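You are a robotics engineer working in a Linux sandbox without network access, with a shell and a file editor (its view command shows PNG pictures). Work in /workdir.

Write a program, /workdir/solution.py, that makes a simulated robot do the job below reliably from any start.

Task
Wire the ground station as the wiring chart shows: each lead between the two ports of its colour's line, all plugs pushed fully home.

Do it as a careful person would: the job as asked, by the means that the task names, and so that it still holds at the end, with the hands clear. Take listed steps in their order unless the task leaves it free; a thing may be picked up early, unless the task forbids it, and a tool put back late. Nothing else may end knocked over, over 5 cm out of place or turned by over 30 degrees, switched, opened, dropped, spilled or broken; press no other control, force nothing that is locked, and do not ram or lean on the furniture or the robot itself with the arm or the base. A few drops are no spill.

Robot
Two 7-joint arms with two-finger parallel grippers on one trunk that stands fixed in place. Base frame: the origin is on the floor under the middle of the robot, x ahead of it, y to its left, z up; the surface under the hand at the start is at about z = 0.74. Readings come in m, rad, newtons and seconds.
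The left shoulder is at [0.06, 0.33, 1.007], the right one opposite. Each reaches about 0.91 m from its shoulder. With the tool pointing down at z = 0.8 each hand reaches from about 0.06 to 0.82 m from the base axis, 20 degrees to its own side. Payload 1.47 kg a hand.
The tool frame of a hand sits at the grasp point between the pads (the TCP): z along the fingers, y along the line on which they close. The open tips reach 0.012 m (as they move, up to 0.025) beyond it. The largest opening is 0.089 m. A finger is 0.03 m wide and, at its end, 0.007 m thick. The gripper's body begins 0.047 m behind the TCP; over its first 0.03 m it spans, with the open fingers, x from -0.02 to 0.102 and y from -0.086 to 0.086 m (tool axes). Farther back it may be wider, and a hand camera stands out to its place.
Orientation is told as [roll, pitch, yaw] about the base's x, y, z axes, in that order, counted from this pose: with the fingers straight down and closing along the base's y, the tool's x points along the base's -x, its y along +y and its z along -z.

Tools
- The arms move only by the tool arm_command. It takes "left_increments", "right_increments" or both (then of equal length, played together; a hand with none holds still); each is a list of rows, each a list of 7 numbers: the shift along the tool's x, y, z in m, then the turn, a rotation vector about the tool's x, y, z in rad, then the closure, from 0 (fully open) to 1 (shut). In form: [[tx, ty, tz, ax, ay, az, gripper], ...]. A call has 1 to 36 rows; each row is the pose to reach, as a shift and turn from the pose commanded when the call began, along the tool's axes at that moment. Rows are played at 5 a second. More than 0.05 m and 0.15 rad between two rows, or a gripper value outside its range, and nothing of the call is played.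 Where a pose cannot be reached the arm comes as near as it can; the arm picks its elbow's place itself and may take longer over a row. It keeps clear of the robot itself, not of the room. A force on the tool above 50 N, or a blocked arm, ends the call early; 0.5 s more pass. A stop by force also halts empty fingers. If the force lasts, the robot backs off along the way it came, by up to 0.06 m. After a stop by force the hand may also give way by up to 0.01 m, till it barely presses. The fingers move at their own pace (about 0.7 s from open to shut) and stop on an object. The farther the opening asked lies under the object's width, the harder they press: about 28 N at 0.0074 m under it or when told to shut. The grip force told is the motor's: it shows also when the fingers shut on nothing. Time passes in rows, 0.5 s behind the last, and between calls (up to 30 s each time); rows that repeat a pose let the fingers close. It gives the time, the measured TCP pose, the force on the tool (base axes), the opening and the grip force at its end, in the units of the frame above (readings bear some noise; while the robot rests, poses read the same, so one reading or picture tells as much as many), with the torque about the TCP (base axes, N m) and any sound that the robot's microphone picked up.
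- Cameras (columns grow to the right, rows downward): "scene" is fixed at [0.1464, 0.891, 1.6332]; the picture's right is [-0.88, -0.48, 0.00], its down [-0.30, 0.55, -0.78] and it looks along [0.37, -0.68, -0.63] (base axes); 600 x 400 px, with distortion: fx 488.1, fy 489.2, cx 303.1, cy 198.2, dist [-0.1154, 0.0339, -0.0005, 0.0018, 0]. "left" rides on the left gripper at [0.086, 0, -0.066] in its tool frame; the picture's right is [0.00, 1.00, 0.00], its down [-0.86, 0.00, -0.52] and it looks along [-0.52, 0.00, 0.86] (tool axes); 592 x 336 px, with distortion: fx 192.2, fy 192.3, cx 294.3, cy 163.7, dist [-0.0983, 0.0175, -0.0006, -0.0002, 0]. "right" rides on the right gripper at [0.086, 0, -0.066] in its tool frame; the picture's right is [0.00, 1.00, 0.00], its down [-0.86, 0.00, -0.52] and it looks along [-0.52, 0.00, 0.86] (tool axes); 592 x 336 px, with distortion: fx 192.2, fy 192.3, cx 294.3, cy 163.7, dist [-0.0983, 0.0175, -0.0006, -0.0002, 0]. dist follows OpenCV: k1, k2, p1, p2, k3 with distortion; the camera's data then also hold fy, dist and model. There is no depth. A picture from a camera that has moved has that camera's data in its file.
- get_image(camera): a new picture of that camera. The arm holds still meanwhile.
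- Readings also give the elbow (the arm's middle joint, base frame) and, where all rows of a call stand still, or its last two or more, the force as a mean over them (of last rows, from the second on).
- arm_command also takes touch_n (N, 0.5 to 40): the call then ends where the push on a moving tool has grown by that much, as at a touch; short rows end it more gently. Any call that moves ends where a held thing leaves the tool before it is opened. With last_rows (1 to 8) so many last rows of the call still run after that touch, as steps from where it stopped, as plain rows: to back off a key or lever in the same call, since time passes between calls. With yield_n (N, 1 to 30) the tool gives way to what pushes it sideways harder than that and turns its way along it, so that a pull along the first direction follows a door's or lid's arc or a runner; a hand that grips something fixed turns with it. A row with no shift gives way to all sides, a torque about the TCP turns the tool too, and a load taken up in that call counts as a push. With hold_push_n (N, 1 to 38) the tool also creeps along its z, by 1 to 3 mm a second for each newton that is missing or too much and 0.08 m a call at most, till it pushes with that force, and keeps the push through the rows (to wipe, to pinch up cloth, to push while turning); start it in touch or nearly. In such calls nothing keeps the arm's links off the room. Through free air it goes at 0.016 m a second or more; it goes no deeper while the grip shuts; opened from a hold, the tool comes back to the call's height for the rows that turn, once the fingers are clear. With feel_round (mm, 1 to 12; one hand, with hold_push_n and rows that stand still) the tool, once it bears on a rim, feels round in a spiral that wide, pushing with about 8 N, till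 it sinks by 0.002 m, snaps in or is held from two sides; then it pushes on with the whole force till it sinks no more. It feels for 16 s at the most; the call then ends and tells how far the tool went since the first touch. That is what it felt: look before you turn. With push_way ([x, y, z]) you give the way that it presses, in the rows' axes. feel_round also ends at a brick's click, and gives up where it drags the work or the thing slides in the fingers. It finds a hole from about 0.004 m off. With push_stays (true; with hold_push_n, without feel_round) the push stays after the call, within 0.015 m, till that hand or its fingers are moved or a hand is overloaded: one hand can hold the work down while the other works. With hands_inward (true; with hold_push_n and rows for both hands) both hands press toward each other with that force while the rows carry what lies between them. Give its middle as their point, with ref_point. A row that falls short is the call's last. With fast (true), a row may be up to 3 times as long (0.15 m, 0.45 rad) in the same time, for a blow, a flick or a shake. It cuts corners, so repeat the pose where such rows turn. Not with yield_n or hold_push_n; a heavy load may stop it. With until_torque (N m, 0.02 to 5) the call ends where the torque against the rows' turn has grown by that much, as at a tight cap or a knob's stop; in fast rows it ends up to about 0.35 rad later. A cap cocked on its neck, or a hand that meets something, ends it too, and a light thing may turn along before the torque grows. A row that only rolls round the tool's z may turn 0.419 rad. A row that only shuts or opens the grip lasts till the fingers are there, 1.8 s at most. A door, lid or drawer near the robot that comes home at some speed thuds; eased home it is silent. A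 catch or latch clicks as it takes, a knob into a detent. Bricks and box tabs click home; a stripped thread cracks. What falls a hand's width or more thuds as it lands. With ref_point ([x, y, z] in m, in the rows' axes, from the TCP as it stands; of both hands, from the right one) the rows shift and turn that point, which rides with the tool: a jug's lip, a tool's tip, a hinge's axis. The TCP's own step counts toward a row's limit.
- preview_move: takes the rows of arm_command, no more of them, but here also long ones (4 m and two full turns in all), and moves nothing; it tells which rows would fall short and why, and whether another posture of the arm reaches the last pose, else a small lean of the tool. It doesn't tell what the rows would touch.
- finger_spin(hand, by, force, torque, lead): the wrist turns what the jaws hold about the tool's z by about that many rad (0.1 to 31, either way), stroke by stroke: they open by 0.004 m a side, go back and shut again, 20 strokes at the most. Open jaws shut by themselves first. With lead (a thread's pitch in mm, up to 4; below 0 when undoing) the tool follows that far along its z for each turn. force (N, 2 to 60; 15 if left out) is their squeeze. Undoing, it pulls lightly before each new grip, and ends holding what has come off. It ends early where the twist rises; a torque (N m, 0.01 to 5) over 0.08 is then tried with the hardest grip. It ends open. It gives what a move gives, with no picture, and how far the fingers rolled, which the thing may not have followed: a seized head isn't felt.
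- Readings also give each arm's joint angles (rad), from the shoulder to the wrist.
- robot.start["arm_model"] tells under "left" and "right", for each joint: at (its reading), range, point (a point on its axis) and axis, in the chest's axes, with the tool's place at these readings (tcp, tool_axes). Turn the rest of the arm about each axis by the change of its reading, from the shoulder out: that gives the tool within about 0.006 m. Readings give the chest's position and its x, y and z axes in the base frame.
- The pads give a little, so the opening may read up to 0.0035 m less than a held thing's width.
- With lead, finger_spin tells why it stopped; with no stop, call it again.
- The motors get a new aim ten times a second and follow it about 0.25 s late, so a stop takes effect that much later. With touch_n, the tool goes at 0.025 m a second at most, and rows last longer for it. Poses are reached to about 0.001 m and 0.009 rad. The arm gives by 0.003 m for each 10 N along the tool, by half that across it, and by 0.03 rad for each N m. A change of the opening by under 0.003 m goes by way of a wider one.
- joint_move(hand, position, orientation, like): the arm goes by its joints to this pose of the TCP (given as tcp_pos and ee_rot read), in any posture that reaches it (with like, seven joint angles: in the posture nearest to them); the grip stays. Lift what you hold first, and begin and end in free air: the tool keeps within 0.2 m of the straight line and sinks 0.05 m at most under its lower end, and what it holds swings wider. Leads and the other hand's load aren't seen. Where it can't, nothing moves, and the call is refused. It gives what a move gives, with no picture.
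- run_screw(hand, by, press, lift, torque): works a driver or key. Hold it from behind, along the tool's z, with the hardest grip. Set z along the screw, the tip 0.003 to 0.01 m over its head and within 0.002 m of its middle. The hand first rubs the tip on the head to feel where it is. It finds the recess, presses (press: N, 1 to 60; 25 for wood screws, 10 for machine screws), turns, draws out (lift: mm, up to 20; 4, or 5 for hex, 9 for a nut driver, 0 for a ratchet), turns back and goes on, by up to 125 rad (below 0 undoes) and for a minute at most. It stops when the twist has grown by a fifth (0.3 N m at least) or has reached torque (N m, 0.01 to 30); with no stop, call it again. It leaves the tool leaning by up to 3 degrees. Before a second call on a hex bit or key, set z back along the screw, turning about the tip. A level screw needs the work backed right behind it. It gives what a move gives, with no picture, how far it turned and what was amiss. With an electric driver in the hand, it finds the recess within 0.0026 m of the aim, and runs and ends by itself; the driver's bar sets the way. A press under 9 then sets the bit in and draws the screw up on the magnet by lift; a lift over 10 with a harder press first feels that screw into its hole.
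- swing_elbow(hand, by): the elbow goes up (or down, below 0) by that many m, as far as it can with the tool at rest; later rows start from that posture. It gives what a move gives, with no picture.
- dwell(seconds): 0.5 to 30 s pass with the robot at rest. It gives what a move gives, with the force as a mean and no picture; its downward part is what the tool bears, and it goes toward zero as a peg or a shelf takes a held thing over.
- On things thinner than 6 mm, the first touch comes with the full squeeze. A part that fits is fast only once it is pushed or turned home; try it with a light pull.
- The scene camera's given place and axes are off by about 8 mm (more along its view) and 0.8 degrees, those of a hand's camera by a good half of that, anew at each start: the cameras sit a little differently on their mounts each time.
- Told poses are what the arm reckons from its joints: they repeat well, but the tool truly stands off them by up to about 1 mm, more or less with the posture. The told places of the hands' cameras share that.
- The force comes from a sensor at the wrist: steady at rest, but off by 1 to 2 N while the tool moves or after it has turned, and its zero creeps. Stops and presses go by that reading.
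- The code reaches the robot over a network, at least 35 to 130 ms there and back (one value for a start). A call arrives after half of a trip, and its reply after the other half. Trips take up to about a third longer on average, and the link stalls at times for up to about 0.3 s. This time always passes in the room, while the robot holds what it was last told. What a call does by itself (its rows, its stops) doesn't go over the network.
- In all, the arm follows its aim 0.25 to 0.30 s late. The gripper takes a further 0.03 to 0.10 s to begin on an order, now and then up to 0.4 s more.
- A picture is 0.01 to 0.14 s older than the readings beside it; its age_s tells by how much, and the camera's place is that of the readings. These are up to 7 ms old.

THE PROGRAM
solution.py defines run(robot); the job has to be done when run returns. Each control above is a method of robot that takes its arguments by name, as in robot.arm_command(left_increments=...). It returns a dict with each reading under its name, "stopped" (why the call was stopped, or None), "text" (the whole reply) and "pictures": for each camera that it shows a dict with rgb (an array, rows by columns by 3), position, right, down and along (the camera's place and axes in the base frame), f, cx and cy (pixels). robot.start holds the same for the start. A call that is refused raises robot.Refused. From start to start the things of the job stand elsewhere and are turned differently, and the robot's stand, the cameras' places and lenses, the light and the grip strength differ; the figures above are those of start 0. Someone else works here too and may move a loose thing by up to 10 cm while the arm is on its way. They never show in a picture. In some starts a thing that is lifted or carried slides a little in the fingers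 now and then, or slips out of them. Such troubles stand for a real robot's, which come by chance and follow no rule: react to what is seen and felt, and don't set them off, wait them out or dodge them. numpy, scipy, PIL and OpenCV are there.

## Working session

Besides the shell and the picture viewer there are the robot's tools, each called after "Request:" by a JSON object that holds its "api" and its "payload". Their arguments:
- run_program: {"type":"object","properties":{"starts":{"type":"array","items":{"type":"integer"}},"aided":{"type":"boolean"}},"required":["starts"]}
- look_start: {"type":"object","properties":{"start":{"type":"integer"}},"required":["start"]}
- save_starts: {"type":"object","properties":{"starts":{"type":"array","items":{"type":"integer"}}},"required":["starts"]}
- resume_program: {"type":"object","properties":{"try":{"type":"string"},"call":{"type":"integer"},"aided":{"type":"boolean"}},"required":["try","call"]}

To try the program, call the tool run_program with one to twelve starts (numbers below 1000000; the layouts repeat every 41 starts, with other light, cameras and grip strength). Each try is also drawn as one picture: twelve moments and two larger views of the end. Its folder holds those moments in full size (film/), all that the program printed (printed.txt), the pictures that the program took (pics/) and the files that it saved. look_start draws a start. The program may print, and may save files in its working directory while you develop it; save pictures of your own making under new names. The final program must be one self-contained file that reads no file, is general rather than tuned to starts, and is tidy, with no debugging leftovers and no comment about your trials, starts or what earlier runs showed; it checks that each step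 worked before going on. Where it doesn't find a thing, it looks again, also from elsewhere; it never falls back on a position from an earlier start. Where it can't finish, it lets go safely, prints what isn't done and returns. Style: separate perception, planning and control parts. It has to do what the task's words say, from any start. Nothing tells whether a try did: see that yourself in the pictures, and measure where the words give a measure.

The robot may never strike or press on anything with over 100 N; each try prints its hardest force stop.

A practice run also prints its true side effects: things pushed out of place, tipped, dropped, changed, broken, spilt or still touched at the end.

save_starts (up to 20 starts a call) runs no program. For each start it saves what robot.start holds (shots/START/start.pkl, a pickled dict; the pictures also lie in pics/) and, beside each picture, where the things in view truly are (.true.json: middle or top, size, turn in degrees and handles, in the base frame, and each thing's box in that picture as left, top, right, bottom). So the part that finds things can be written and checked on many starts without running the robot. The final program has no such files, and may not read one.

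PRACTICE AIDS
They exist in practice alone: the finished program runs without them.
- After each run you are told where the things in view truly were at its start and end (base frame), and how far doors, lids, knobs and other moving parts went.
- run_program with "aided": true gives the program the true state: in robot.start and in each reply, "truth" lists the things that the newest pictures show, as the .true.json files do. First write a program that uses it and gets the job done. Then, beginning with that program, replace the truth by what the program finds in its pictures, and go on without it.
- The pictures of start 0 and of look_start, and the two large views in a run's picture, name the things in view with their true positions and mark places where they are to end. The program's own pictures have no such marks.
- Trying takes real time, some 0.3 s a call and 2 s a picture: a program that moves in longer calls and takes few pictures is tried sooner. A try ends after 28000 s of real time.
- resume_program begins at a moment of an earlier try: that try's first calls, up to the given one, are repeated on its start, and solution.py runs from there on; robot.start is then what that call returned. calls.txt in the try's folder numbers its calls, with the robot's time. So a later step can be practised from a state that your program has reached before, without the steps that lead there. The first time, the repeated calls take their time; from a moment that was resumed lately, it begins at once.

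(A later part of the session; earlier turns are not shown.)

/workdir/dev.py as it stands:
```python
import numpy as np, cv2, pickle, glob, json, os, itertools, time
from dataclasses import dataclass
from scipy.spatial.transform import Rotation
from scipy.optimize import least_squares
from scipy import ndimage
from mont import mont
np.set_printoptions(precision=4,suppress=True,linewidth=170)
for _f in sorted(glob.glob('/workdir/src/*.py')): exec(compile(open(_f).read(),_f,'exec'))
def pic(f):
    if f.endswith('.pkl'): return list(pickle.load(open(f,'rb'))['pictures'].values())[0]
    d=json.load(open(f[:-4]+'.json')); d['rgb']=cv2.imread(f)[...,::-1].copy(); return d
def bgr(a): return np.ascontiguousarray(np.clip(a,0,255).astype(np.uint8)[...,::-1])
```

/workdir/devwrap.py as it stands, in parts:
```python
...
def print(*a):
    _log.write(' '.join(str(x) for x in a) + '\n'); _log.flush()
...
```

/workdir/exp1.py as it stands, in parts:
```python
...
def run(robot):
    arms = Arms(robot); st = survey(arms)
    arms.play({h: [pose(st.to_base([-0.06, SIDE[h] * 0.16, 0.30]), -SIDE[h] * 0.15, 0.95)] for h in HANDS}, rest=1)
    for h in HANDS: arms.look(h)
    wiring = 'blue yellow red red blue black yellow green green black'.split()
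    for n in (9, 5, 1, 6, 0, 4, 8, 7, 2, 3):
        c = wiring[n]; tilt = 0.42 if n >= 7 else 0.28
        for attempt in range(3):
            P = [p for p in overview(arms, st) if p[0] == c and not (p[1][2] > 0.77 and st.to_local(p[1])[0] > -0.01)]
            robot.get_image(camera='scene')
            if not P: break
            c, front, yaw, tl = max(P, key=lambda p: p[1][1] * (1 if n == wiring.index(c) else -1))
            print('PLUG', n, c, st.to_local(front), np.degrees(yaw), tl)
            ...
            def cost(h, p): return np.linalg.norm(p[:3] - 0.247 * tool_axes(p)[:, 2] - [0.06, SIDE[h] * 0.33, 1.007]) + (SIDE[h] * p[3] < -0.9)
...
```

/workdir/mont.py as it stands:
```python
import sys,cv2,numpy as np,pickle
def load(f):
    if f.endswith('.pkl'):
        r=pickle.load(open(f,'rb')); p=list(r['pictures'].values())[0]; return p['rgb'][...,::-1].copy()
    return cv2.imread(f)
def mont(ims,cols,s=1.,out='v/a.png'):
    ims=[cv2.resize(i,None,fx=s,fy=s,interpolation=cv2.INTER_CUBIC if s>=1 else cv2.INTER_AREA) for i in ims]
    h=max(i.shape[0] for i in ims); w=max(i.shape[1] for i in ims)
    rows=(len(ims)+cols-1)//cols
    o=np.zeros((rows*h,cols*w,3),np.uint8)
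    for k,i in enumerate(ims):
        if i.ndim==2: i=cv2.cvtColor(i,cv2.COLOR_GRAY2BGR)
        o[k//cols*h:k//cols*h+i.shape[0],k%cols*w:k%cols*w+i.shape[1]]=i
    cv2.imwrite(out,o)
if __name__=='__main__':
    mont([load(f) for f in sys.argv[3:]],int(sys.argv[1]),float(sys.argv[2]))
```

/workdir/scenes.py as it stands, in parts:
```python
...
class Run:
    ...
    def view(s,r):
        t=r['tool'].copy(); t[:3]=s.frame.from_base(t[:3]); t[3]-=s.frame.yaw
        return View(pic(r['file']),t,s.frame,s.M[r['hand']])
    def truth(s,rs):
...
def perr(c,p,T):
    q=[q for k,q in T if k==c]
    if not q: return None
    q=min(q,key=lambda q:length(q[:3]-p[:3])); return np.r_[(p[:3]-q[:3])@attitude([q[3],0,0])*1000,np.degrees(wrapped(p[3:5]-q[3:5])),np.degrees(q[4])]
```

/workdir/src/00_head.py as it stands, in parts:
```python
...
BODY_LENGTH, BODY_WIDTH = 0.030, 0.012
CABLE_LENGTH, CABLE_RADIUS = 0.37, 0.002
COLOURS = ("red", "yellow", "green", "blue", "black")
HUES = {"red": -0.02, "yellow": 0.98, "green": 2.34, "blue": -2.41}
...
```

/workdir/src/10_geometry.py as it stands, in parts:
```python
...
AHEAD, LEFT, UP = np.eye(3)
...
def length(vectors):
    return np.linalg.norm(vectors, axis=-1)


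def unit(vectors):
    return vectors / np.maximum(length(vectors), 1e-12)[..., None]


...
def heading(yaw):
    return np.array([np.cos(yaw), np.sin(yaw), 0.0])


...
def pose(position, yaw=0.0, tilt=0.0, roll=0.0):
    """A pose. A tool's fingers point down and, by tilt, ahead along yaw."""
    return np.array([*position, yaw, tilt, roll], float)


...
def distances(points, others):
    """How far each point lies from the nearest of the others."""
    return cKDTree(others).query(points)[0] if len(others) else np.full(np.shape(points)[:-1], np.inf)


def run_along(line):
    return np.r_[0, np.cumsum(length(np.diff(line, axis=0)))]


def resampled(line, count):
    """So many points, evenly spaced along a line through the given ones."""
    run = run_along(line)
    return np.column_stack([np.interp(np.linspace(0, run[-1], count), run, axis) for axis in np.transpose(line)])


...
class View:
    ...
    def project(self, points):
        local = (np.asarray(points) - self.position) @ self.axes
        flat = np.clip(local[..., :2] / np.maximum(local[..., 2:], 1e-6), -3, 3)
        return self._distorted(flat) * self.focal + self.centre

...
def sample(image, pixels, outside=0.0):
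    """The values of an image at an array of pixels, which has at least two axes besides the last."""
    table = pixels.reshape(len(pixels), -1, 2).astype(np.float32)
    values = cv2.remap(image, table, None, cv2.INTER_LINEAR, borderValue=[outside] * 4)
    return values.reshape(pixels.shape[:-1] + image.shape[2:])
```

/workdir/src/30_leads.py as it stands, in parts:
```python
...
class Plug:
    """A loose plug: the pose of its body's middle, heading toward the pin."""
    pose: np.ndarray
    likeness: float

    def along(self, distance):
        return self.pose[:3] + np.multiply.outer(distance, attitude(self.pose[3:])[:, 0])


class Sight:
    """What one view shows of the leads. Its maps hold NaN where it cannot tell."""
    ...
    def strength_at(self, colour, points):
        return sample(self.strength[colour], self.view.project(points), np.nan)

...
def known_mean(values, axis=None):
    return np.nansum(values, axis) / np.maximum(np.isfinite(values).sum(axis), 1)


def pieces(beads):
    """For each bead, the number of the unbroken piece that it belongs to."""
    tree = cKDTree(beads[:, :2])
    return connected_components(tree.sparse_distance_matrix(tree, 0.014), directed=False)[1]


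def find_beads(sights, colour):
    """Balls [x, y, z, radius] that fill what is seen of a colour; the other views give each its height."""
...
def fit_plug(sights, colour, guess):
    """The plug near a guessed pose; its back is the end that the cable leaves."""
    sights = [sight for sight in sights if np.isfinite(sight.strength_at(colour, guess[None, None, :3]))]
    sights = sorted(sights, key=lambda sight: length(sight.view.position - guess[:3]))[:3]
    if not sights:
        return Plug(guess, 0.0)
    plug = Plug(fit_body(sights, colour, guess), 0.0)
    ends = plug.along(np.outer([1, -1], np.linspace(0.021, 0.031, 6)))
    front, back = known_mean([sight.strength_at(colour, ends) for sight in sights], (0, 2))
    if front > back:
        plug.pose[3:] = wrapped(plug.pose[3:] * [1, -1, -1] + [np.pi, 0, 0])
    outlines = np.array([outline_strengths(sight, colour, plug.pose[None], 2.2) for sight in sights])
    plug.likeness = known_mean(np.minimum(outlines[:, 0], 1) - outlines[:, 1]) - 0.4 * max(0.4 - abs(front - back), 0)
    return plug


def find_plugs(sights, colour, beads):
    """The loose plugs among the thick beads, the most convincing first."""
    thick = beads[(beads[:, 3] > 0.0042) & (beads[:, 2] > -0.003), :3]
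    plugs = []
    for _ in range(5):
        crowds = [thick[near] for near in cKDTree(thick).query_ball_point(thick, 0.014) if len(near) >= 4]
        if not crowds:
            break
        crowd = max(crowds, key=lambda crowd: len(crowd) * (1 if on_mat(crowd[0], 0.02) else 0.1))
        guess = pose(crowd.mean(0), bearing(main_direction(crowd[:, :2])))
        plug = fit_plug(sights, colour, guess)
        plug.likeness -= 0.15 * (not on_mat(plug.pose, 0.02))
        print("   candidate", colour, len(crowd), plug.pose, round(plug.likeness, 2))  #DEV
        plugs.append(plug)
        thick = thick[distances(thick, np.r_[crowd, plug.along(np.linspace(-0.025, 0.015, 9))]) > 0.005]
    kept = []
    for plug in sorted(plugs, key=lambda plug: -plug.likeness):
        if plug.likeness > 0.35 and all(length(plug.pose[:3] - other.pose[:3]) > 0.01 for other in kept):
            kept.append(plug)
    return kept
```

View /workdir/v/a.png

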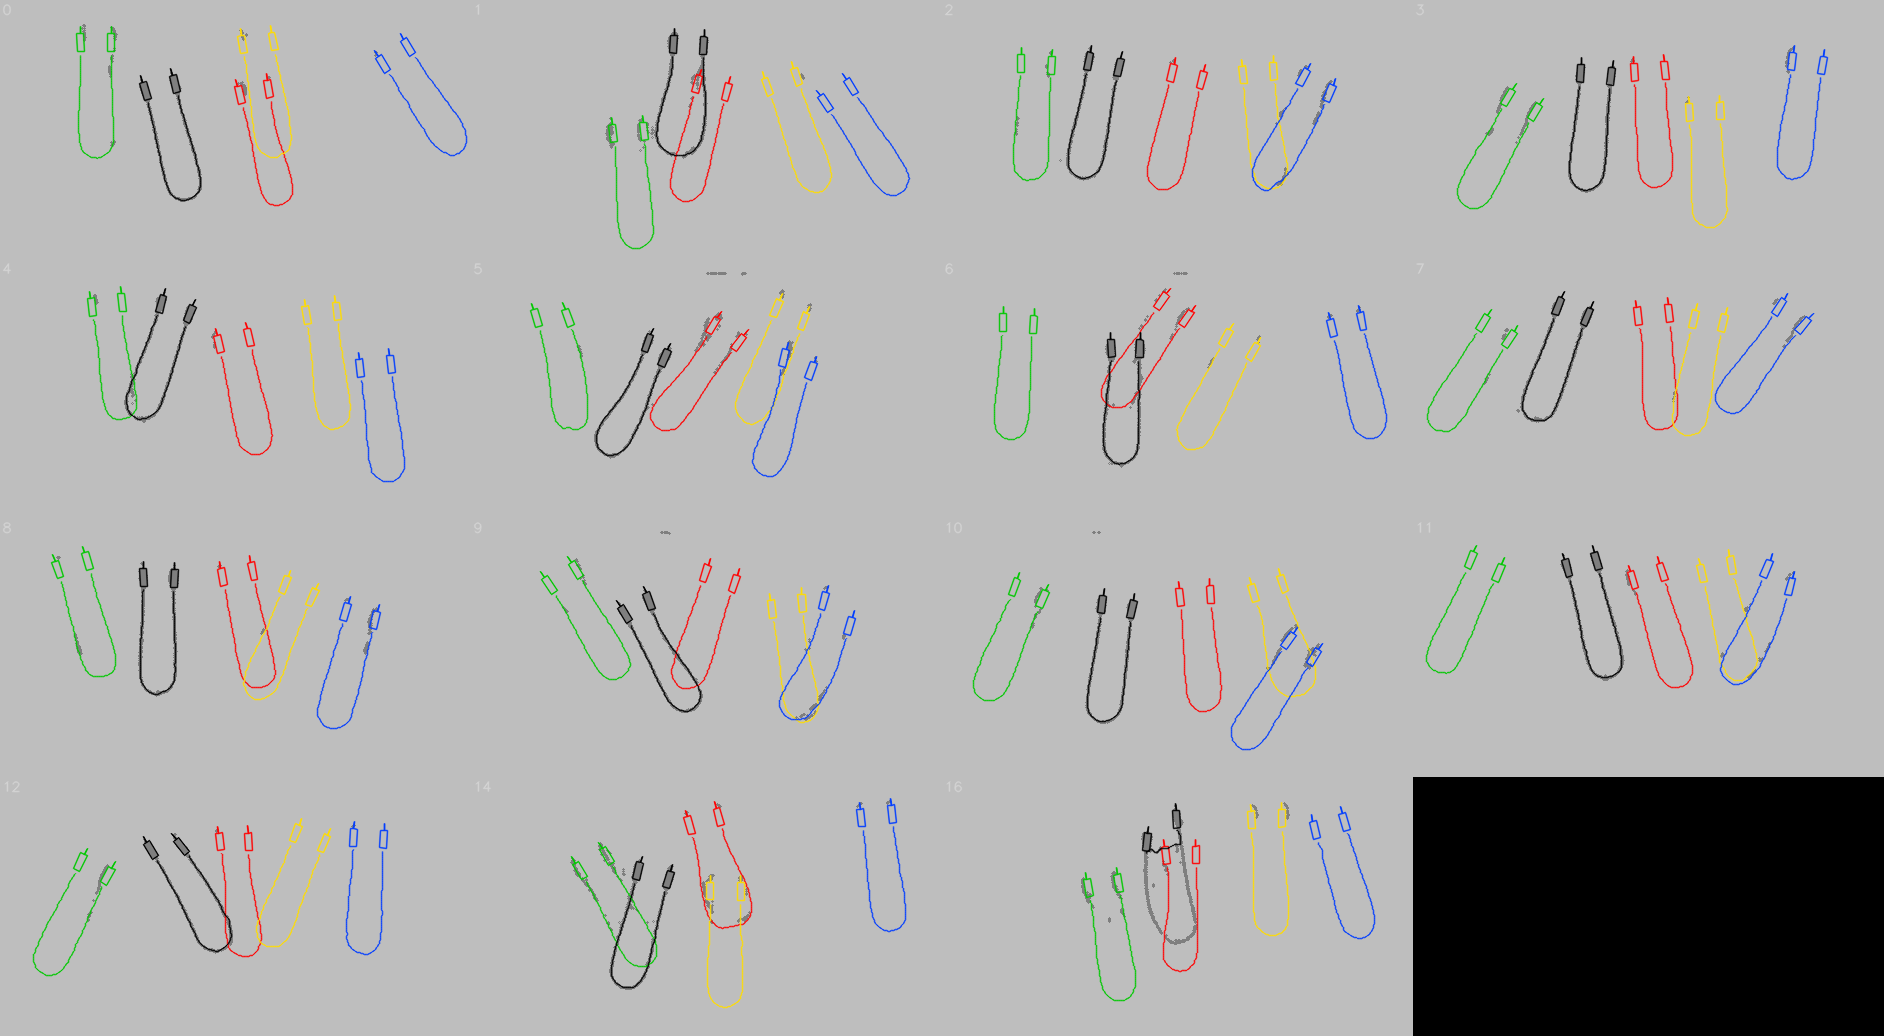

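```bash
cd /workdir && sed -i 's/CABLE_LENGTH, CABLE_RADIUS = 0.37, 0.002/CABLE_LENGTH, CABLE_RADIUS = 0.386, 0.002/' src/00_head.py && python3 - <<'E'
s=open('src/30_leads.py').read()
s=s.replace('''    """A loose plug: the pose of its body's middle, heading toward the pin."""
    pose: np.ndarray
    likeness: float
''','''    """The pose of a plug body's middle, heading toward the pin; seat is 0 or 1 in the left or right port."""
    pose: np.ndarray
    likeness: float = 0.0
    seat: int = None

    @property
    def tail(self):
        return self.along(-0.02)
''').replace("plug.likeness > 0.35","plug.likeness > 0.28").replace("Plug(guess, 0.0)","Plug(guess)").replace("guess), 0.0)","guess))")
open('src/30_leads.py','w').write(s)
E
cat > src/35_cables.py <<'E'
# ============================================================================ perception: whole leads

LINE_POINTS = 121


@dataclass
class Lead:
    """A lead as it lies. Its line starts at its first plug; beneath names the leads that lie on it."""
    colour: str
    ports: np.ndarray
    plugs: list
    line: np.ndarray
    beneath: set = field(default_factory=set)

    @property
    def seats(self):
        return [plug.seat for plug in self.plugs if plug.seat is not None]

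    @property
    def loose(self):
        return [plug for plug in self.plugs if plug.seat is None]

    def balls(self):
        """Balls [x, y, z, radius] that fill the lead."""
        bodies = [np.c_[plug.along(np.linspace(-0.012, 0.018, 7)), np.full(7, BODY_WIDTH / 2)] for plug in self.plugs]
        return np.concatenate([np.c_[self.line, np.full(len(self.line), CABLE_RADIUS)], *bodies])


class CableMap:
    """The table from above, as cells that are cheap to pass where one lead's beads lie."""
    CELL, CORNER, SHAPE = 0.002, -0.45, (226, 451)

    def __init__(self, beads, other_beads):
        self.beads = beads[:, :3]
        hidden = self._distance(other_beads) < 0.005
        self.cost = np.minimum(1 + (self._distance(beads) / 0.0012) ** 2, np.where(hidden, 12, 40))
        self.cost[::self.SHAPE[1]] = 1e6

    def _cells(self, points):
        indices = np.round((np.asarray(points)[..., :2] - self.CORNER) / self.CELL).astype(int)
        return np.ravel_multi_index(indices.T, self.SHAPE, "clip")

    def _distance(self, points):
        empty = np.ones(self.SHAPE, np.uint8)
        empty.flat[self._cells(points)] = 0
        return cv2.distanceTransform(empty, cv2.DIST_L2, 5).ravel() * self.CELL

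    def _spread(self, cost, sources):
        width = self.SHAPE[1]
        cells = np.arange(len(cost) - width - 1)
        neighbours = cells + np.array([[1], [width], [width - 1], [width + 1]])
        weights = (cost[cells] + cost[neighbours]) / 2 * np.sqrt([[1], [1], [2], [2]])
        graph = coo_matrix((weights.ravel(), (np.tile(cells, 4), neighbours.ravel())), shape=(len(cost),) * 2)
        return dijkstra(graph, False, self._cells(sources), return_predecessors=True, min_only=True)[:2]

    def _farthest(self, sources):
        """The bead that lies farthest along the cable from all sources."""
        piece = pieces(self.beads)
        costs, before = self._spread(self.cost, sources or self.beads[piece == np.bincount(piece).argmax()][:1])
        cells = self._cells(self.beads)
        worth = -0.2 * costs[cells]
        while (cells >= 0).any():
            worth += cells >= 0
            cells = np.where(cells >= 0, before[cells], -1)
        return self.beads[worth.argmax()]

    def _route(self, cost, start, goal):
        before, cells = self._spread(cost, [goal])[1], [self._cells(start)]
        while before[cells[-1]] >= 0:
            cells.append(before[cells[-1]])
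        return np.transpose(np.unravel_index(cells, self.SHAPE)) * self.CELL + self.CORNER

    def trace(self, ends):
        """The cable's middle line, of which up to two ends are known."""
        while len(ends) < 2:
            ends = ends + [self._farthest(ends)]
        way = self._route(self.cost, *ends)
        if run_along(way)[-1] < 0.85 * CABLE_LENGTH:
            loop = self._farthest(ends)
            way = self._route(self.cost, ends[0], loop)
            way = np.r_[way, self._route(np.maximum(self.cost, 8 * (self._distance(way) < 0.004)), loop, ends[1])]
        way = resampled(way, LINE_POINTS)
        heights = np.median(self.beads[cKDTree(self.beads[:, :2]).query(way, 9)[1], 2], 1)
        return np.c_[gaussian_filter1d(way, 1.2, axis=0, mode="nearest"), gaussian_filter1d(heights, 2, mode="nearest")]

    def doubt(self, line):
        """How far a line falls short of being a whole cable that was really seen."""
        unseen = np.mean(self.cost[self._cells(line)] > 20)
        return 3 * unseen + min(5 * max(abs(run_along(line)[-1] - CABLE_LENGTH) - 0.015, 0), 0.4)


def seated_plug(sights, colour, ports, seat):
    """A plug that was put in a port, the more convincing the more its tail shows."""
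    plug = Plug(pose(ports[seat] - BODY_LENGTH / 2 * AHEAD), seat=seat)
    tail = plug.along(np.linspace(-0.027, -0.017, 4))[:, None] + np.outer([-0.002, 0, 0.002], LEFT)
    strengths = np.array([sight.strength_at(colour, tail) for sight in sights]).max(2).clip(0, 1)
    plug.likeness = 0.3 + (known_mean(strengths) if np.isfinite(strengths).any() else 0.5)
    return plug


def assemble_lead(colour, ports, candidates, cable):
    """The lead between the two candidate plugs that are the most convincing together with their cable."""
    best, best_score = None, -np.inf
    for plugs in (list(plugs) for count in (2, 1, 0) for plugs in combinations(candidates, count)):
        score = sum(plug.likeness for plug in plugs)
        if score > best_score:
            line = cable.trace([plug.tail for plug in plugs])
            score -= cable.doubt(line)
            if score > best_score:
                best, best_score = Lead(colour, ports, plugs, line), score
    return best


def unbrokenness(sight, lead, index):
    """How little the look of a cable changes at a point of its line; NaN where the view cannot tell."""
    stretch = lead.line[np.clip(index + np.arange(-8, 9), 0, LINE_POINTS - 1)]
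    aside = np.cross(unit(stretch[10] - stretch[6]), UP)
    points = resampled(stretch, 49)[:, None] + np.outer(np.linspace(-0.0025, 0.0025, 9), aside)
    strengths = sight.strength_at(lead.colour, points)
    if np.isnan(strengths).any():
        return np.nan
    shades = sample(sight.view.rgb, sight.view.project(points))
    usual = np.median(shades[np.arange(len(shades)), strengths.argmax(1)], 0)
    return -length(shades[17:32] - usual).min(1).max()


def mark_crossings(sights, leads):
    """Notes which lead lies on which: at a crossing the upper cable looks unbroken."""
    for one, other in combinations(leads, 2):
        gaps, nearest = cKDTree(other.line[:, :2]).query(one.line[:, :2])
        for index in find_peaks(-gaps, height=-0.003, distance=8)[0]:
            lead = known_mean([unbrokenness(sight, one, index) - unbrokenness(sight, other, nearest[index])
                               for sight in sights])
            print("   crossing", one.colour, other.colour, one.line[index], round(lead, 1), round(1000 * (one.line[index, 2] - other.line[nearest[index], 2]), 1))  #DEV
            lower, upper = (other, one) if lead > 0 else (one, other)
            lower.beneath.add(upper.colour)
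    for lower, upper in permutations(leads, 2):
        for plug in lower.loose:
            gaps = distances(upper.line[:, :2], plug.along(np.linspace(-0.015, 0.012, 10))[:, :2])
            if gaps.min() < 0.003:
                over = upper.line[gaps.argmin(), 2] > plug.pose[2]
                (lower if over else upper).beneath.add((upper if over else lower).colour)


def find_leads(sights, wiring, seats):
    """The leads that can be seen; seats tells for each colour the ports that were plugged."""
    beads = {colour: find_beads(sights, colour) for colour in COLOURS}
    coloured = np.concatenate([beads[colour] for colour in HUES])
    beads["black"] = beads["black"][distances(beads["black"][:, :2], coloured[:, :2]) > 0.003]
    leads = []
    for colour, ports in wiring.items():
        if len(beads[colour]) >= 20:
            seated = [seated_plug(sights, colour, ports, seat) for seat in sorted(seats[colour])]
            loose = [plug for plug in find_plugs(sights, colour, beads[colour])
                     if all(length(plug.pose[:3] - other.tail) > 0.02 for other in seated)]
            cable = CableMap(beads[colour], np.concatenate([beads[other] for other in COLOURS if other != colour]))
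            leads.append(assemble_lead(colour, ports, seated + loose, cable))
    mark_crossings(sights, leads)
    return leads
E
cat > t6.py <<'E'
from scenes import *
import dev
np.set_printoptions(precision=1)
X=[]
dev.print=lambda *a:X.append(a) if 'crossing' in a[0] else None
ims=[]; out={}
WI=np.array('blue yellow red red blue black yellow green green black'.split())
for s in map(int,sys.argv[1:]):
    old=s in (10,14,16); X.clear()
    r=Run(f'01{0 if old else 2}_start{s}'); R=r.R[12:20] if old else r.R[-8:]; t=time.time(); S=[Sight(r.view(x)) for x in R]; T=r.truth(R)
    L=find_leads(S,{c:r.ports[WI==c] for c in COLOURS},{c:[] for c in COLOURS}); t=time.time()-t
    for _,a,b,p,v,dz in X:
        x=min([x for x in S if np.isfinite(x.strength_at(a,p[None,None]))],key=lambda x:length(x.view.position-p))
        im=cv2.resize(bgr(cv2.getRectSubPix(x.view.rgb,(40,40),tuple(x.view.project(p)))),None,fx=4,fy=4,interpolation=cv2.INTER_CUBIC)
        cv2.putText(im,f'{s} {(a if v>0 else b)} {abs(v):.0f} {dz*np.sign(v)}',(2,14),0,0.5,(255,255,255),1,cv2.LINE_AA); ims.append(im)
    print(s,f'{t:.1f}s',*[f'{l.colour[:3]} {run_along(l.line)[-1]:.3f} {len(l.plugs)} {min(p.likeness for p in l.plugs):.2f} {np.abs([perr(l.colour,p.pose,T) for p in l.plugs]).max(0)[:5]}' for l in L if len(l.plugs)<2 or abs(run_along(l.line)[-1]-.386)>.01],end='; ')
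    pickle.dump((r.frame.origin,r.frame.yaw,r.ports,[(l.colour,l.ports,[(p.pose,p.likeness,p.seat) for p in l.plugs],l.line,l.beneath) for l in L]),open(f'v/leads{s}.pkl','wb'))
mont(ims,11)
E
python3 t6.py 0 1 2 3 4 5 6 7 8 9 10 11 12 14 16
```

```text
0 2.7s; 1 3.7s; 2 3.3s; 3 3.1s; 4 2.7s; 5 2.5s; 6 2.5s; 7 2.5s; 8 2.6s; 9 2.6s; 10 2.6s; 11 2.7s; 12 2.4s; 14 2.6s; 16 2.6s; 
```

View /workdir/v/a.png

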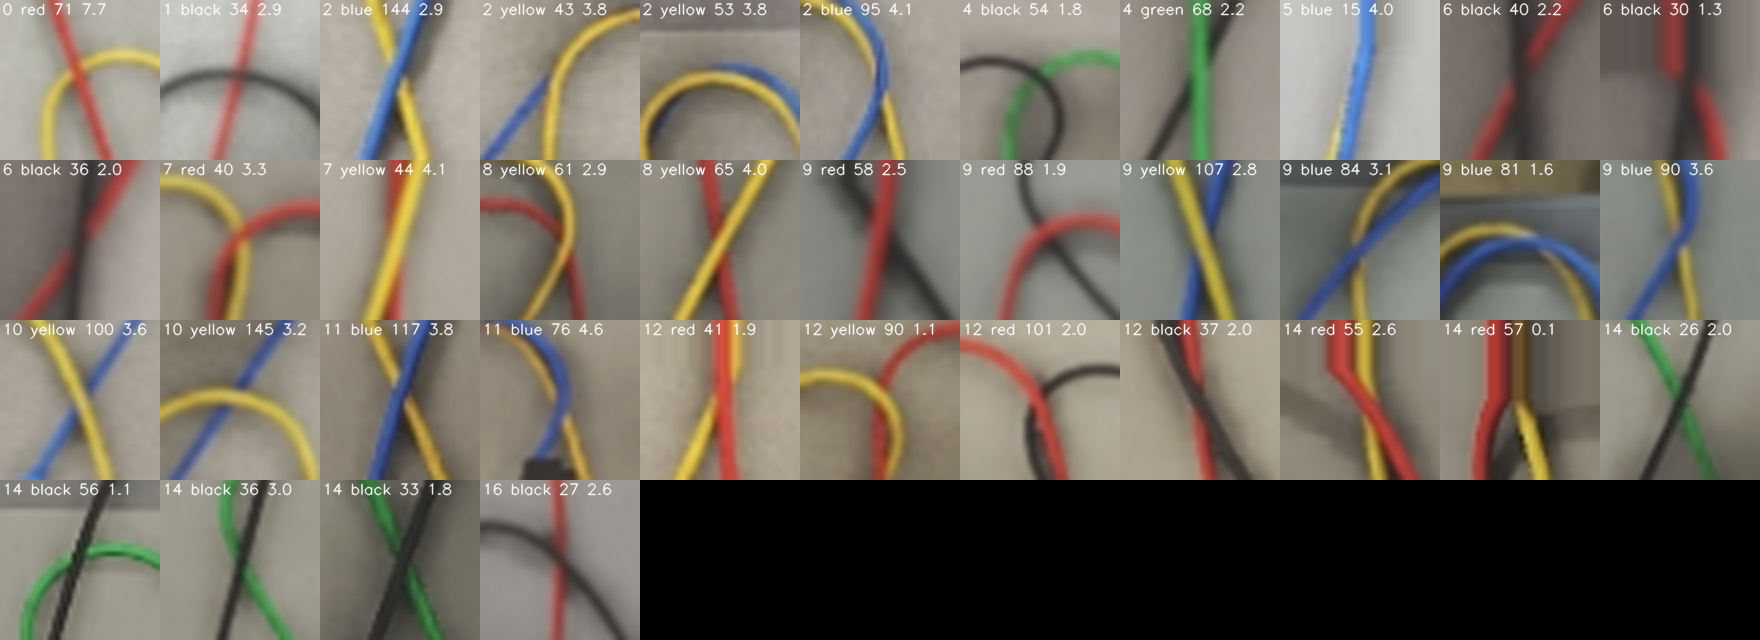

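```bash
cd /workdir && for s in 2 3 4 11; do grep -h "^PLUG\|^HAND\|^RING\|^PROBE\|^SEAT" runs/007_start$s/log.txt | python3 -c "
import sys,re
o=''
for l in sys.stdin:
    k=l.split()[0]; n=[float(x) for x in re.findall(r'-?\d+\.\d*',l)]
    if k=='PLUG': o=l.split()[1]+l.split()[2][:3]
    elif k=='HAND': o+=l.split()[1][0].upper()
    elif k=='RING': o+=' r%s'%[round(x,1) for x in n[1:]]
    elif k=='PROBE': o+=' p%.1f'%n[0]
    else: print(o+' s%.1f%s'%(n[0],'*' if 'snap' in l else ''),end=' | ')
print()"; done; grep -h -m1 -B3 -A4 "^SEAT" runs/007_start4/log.txt | cut -c1-260; grep -rh "measured one" runs/00[2-6]*/printed.txt | head -3 | cut -c1-500
```

```text
9blaR r[0.7, -0.3] p-6.4 s0.0* | 1yelL r[-0.1, -0.0] p-4.9 s1.0* | 6yelR r[1.0, -0.3] p-5.4 s0.2* | 0bluL r[0.3, 0.4] p-8.9 s-7.4 | 0bluL r[0.1, 0.1] p-7.3 s0.4* | 4bluR r[0.3, -0.1] p-7.0 s-0.2* | 8greR r[0.5, -0.2] p-12.5 s-12.2 | 8greR r[0.5, -0.2] p-8.5 s-0.2* | 7greL r[] p-11.1 s5.7 | 7greR r[0.9, -0.2] p-5.5 s0.4* | 2redL r[0.1, 0.5] p-4.8 s1.2* | 3redL r[0.5, 0.6] p-3.3 s3.1* | 
9blaR r[0.8, -0.6] p-6.6 s-0.7* | 5blaL r[0.5, 1.0] p-9.8 s0.4* | 1yelL r[0.7, 0.5] p-5.3 s0.3* | 6yelR r[1.0, -0.2] p-3.2 s2.1* | 0bluL r[1.0, 0.4] p-7.5 s-1.9* | 4bluR r[0.6, -0.6] p-4.5 s0.4* | 8greR r[0.9, -0.5] p-18.1 s-8.1 | 2redL r[-1.7, -0.2] p1.7 s4.3 | 2redL r[0.1, 0.3] p-4.3 s0.8* | 3redR r[] p-8.9 s-8.3 | 
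9blaR r[-0.4, -0.0] p-5.4 s0.4* | 5blaL r[-0.6, -1.8] p-5.4 s0.0* | 1yelL r[0.6, -0.6] p-4.3 s0.9* | 6yelR r[0.1, -0.2] p-13.0 s-12.9 | 6yelL r[-0.1, -2.1] p-13.4 s-12.6 | 6yelR r[0.2, -0.1] p-12.5 s-12.2 | 4bluR r[0.4, 0.0] p-5.4 s0.8* | 
9blaR r[-0.4, -0.6] p-4.5 s1.3* | 5blaL r[-0.9, 0.2] p2.3 s5.6 | 1yelL r[0.0, 0.5] p-4.1 s1.1* | 6yelR r[0.6, -0.1] p-11.1 s-2.9 | 0bluL r[0.0, 0.6] p-4.6 s1.1* | 4bluR r[1.1, 0.4] p-6.4 s0.3* | 8greR r[0.0, 0.4] p-12.5 s-12.5 | 8greR r[-0.1, 0.2] p-3.9 s2.0* | 7greL r[] p-35.8 s-26.9 | 7greL r[-1.7, -0.1] p-35.6 s-27.9 | 
  #44 arm t=47.1 real=75 r [0.5511,-0.2077,0.798] [0.002,-0.419,-0.002] F[1.6,-0.3,-0.9] w0.0121 e1.27 {'touch_n': 6}  stopped in row 10 (right hand): the force on the tool changed by as much as was asked; the commanded pose now  
PROBE [-5.4042 -0.8233  0.167 ]
  #45 arm t=49.8 real=81 r [0.5569,-0.2075,0.7976] [0.0,-0.417,-0.002] F[0.5,-0.5,-0.4] w0.0121 e1.27 {'touch_n': 17} snap stopped in row 11 (right hand): the force on the tool changed by as much as was asked; the commanded pose now  
SEAT [ 0.3958 -0.6233 -0.233 ] snap
  #46 arm t=51.0 real=82 r [0.5571,-0.2067,0.798] [0.0,-0.417,-0.002] F[0.1,0.0,0.0] w0.0239 e1.27    
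  #47 arm t=52.4 real=83 r [0.5374,-0.207,0.8481] [0.0,-0.417,-0.002] F[0.1,0.0,-0.2] w0.0239 e1.29    
  #48 image right [ 0.432  -0.2066  0.8741]
  #49 arm t=54.2 real=85 r [0.4777,-0.2068,0.898] [0.0,-0.419,-0.002] F[0.0,0.2,0.1] w0.0239 e1.30    
```

```bash
cd /workdir && python3 - <<'E'
s=open('src/35_cables.py').read()
a=s.index('            lead = known_mean([unbrokenness'); b=s.index('            lower.beneath.add')
s=s[:a]+'''            look = known_mean([unbrokenness(sight, one, index) - unbrokenness(sight, other, nearest[index])
                               for sight in sights])
            rise = one.line[index, 2] - other.line[nearest[index], 2]
            lower, upper = (other, one) if look / 30 + rise / 0.002 > 0 else (one, other)
'''+s[b:]
s=s.replace("the upper cable looks unbroken","the upper cable is higher and looks unbroken")
open('src/35_cables.py','w').write(s)
E
cat > t7.py <<'E'
from scenes import *
np.set_printoptions(precision=1)
for s in (10,14,16):
    r=Run(f'010_start{s}'); T=r.truth(r.R[12:20]); R=r.R[20:]
    for k in range(0,len(R)-2,3):
        S=[Sight(r.view(x)) for x in R[k:k+3]]; low=min(S,key=lambda x:x.view.tool[2]); t=low.view.tool
        c,p=min(T,key=lambda q:length((q[1][:3]-t[:3]-0.035*heading(t[3]))[:2])); g=p+[.001,.001,0,.04,0,0]
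        print(s,c[:3],*[f'{q.likeness:.2f} {perr(c,q.pose,T)[:5]}' for sub in (S,[x for x in S if x is not low],[low]) for q in [fit_plug(sub,c,g)]])
E
python3 t7.py
```

```text
10 bla 0.59 [-1.   1.9 -1.6 -0.3 -0.1] 0.63 [-0.5  1.8 -2.1  1.8  0. ] 0.60 [-3.7  1.3 -0.2 -1.5 -0.3]
10 bla 0.64 [-1.4  1.  -1.9 -0.5 -0. ] 0.64 [-0.3  1.3 -2.5  2.7 -0.2] 0.65 [ -1.6   0.4   0.8  -1.8 -10.8]
10 yel 0.72 [ 0.3  1.1 -0.5 -0.3 -0.1] 0.71 [ 0.5  1.1 -0.5 -0.1 -0.1] 0.72 [-3.3  0.9  1.4 -1.6 -4.7]
10 yel 0.73 [-0.2  0.5 -0.5 -0.3 -0.2] 0.72 [-0.1  0.5 -0.6  0.1 -0.1] 0.71 [-4.6  0.7  2.8 -1.1 -7.3]
14 bla 0.61 [-0.7  0.3 -1.  -0.3  1. ] 0.62 [-0.3  0.4 -1.1  1.2  0.9] 0.58 [ -3.7  -0.7   3.2 179.1  14.1]
14 bla 0.61 [ 1.3 -0.2 -1.9  0.4 -0.4] 0.64 [ 0.8  0.6 -1.6  2.7 -0.6] 0.66 [ 0.9 -0.3  0.1 -0.2 -8.3]
14 yel 0.75 [ 0.3  0.7  0.1 -1.3 -0.7] 0.75 [ 0.2  0.6  0.1 -0.6 -0.8] 0.80 [-4.1  0.2  2.7 -3.3 -3.8]
14 yel 0.75 [-0.2  0.3  0.  -0.3 -3. ] 0.72 [ 0.2  0.4  0.2  0.1 -1. ] 0.73 [-5.8  0.7  4.2  0.9 -8.5]
16 bla 0.51 [-0.4  2.  -1.5 -0.  -0. ] 0.61 [ 0.5  1.9 -2.5  2.3  0. ] 0.43 [-2.5  1.5 -0.1 -3.3 -0.1]
16 bla 0.49 [ 0.9  0.8 -1.7  0.5 -0.3] 0.50 [ 2.5  1.3 -1.3  3.8 -0.1] 0.44 [ -5.6   1.6   2.  174.8  -0. ]
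16 yel 0.78 [ 0.7  0.1 -0.1 -0.5 -0.2] 0.78 [ 0.7  0.2 -0.1 -0.2 -0.2] 0.83 [-2.8  0.3  2.6  0.5 -3.7]
16 yel 0.77 [ 0.6  0.4 -0.  -0.4 -0.3] 0.78 [ 0.5  0.5  0.1 -0.2 -0.5] 0.83 [-3.8  0.5  3.   0.5 -1.7]
```

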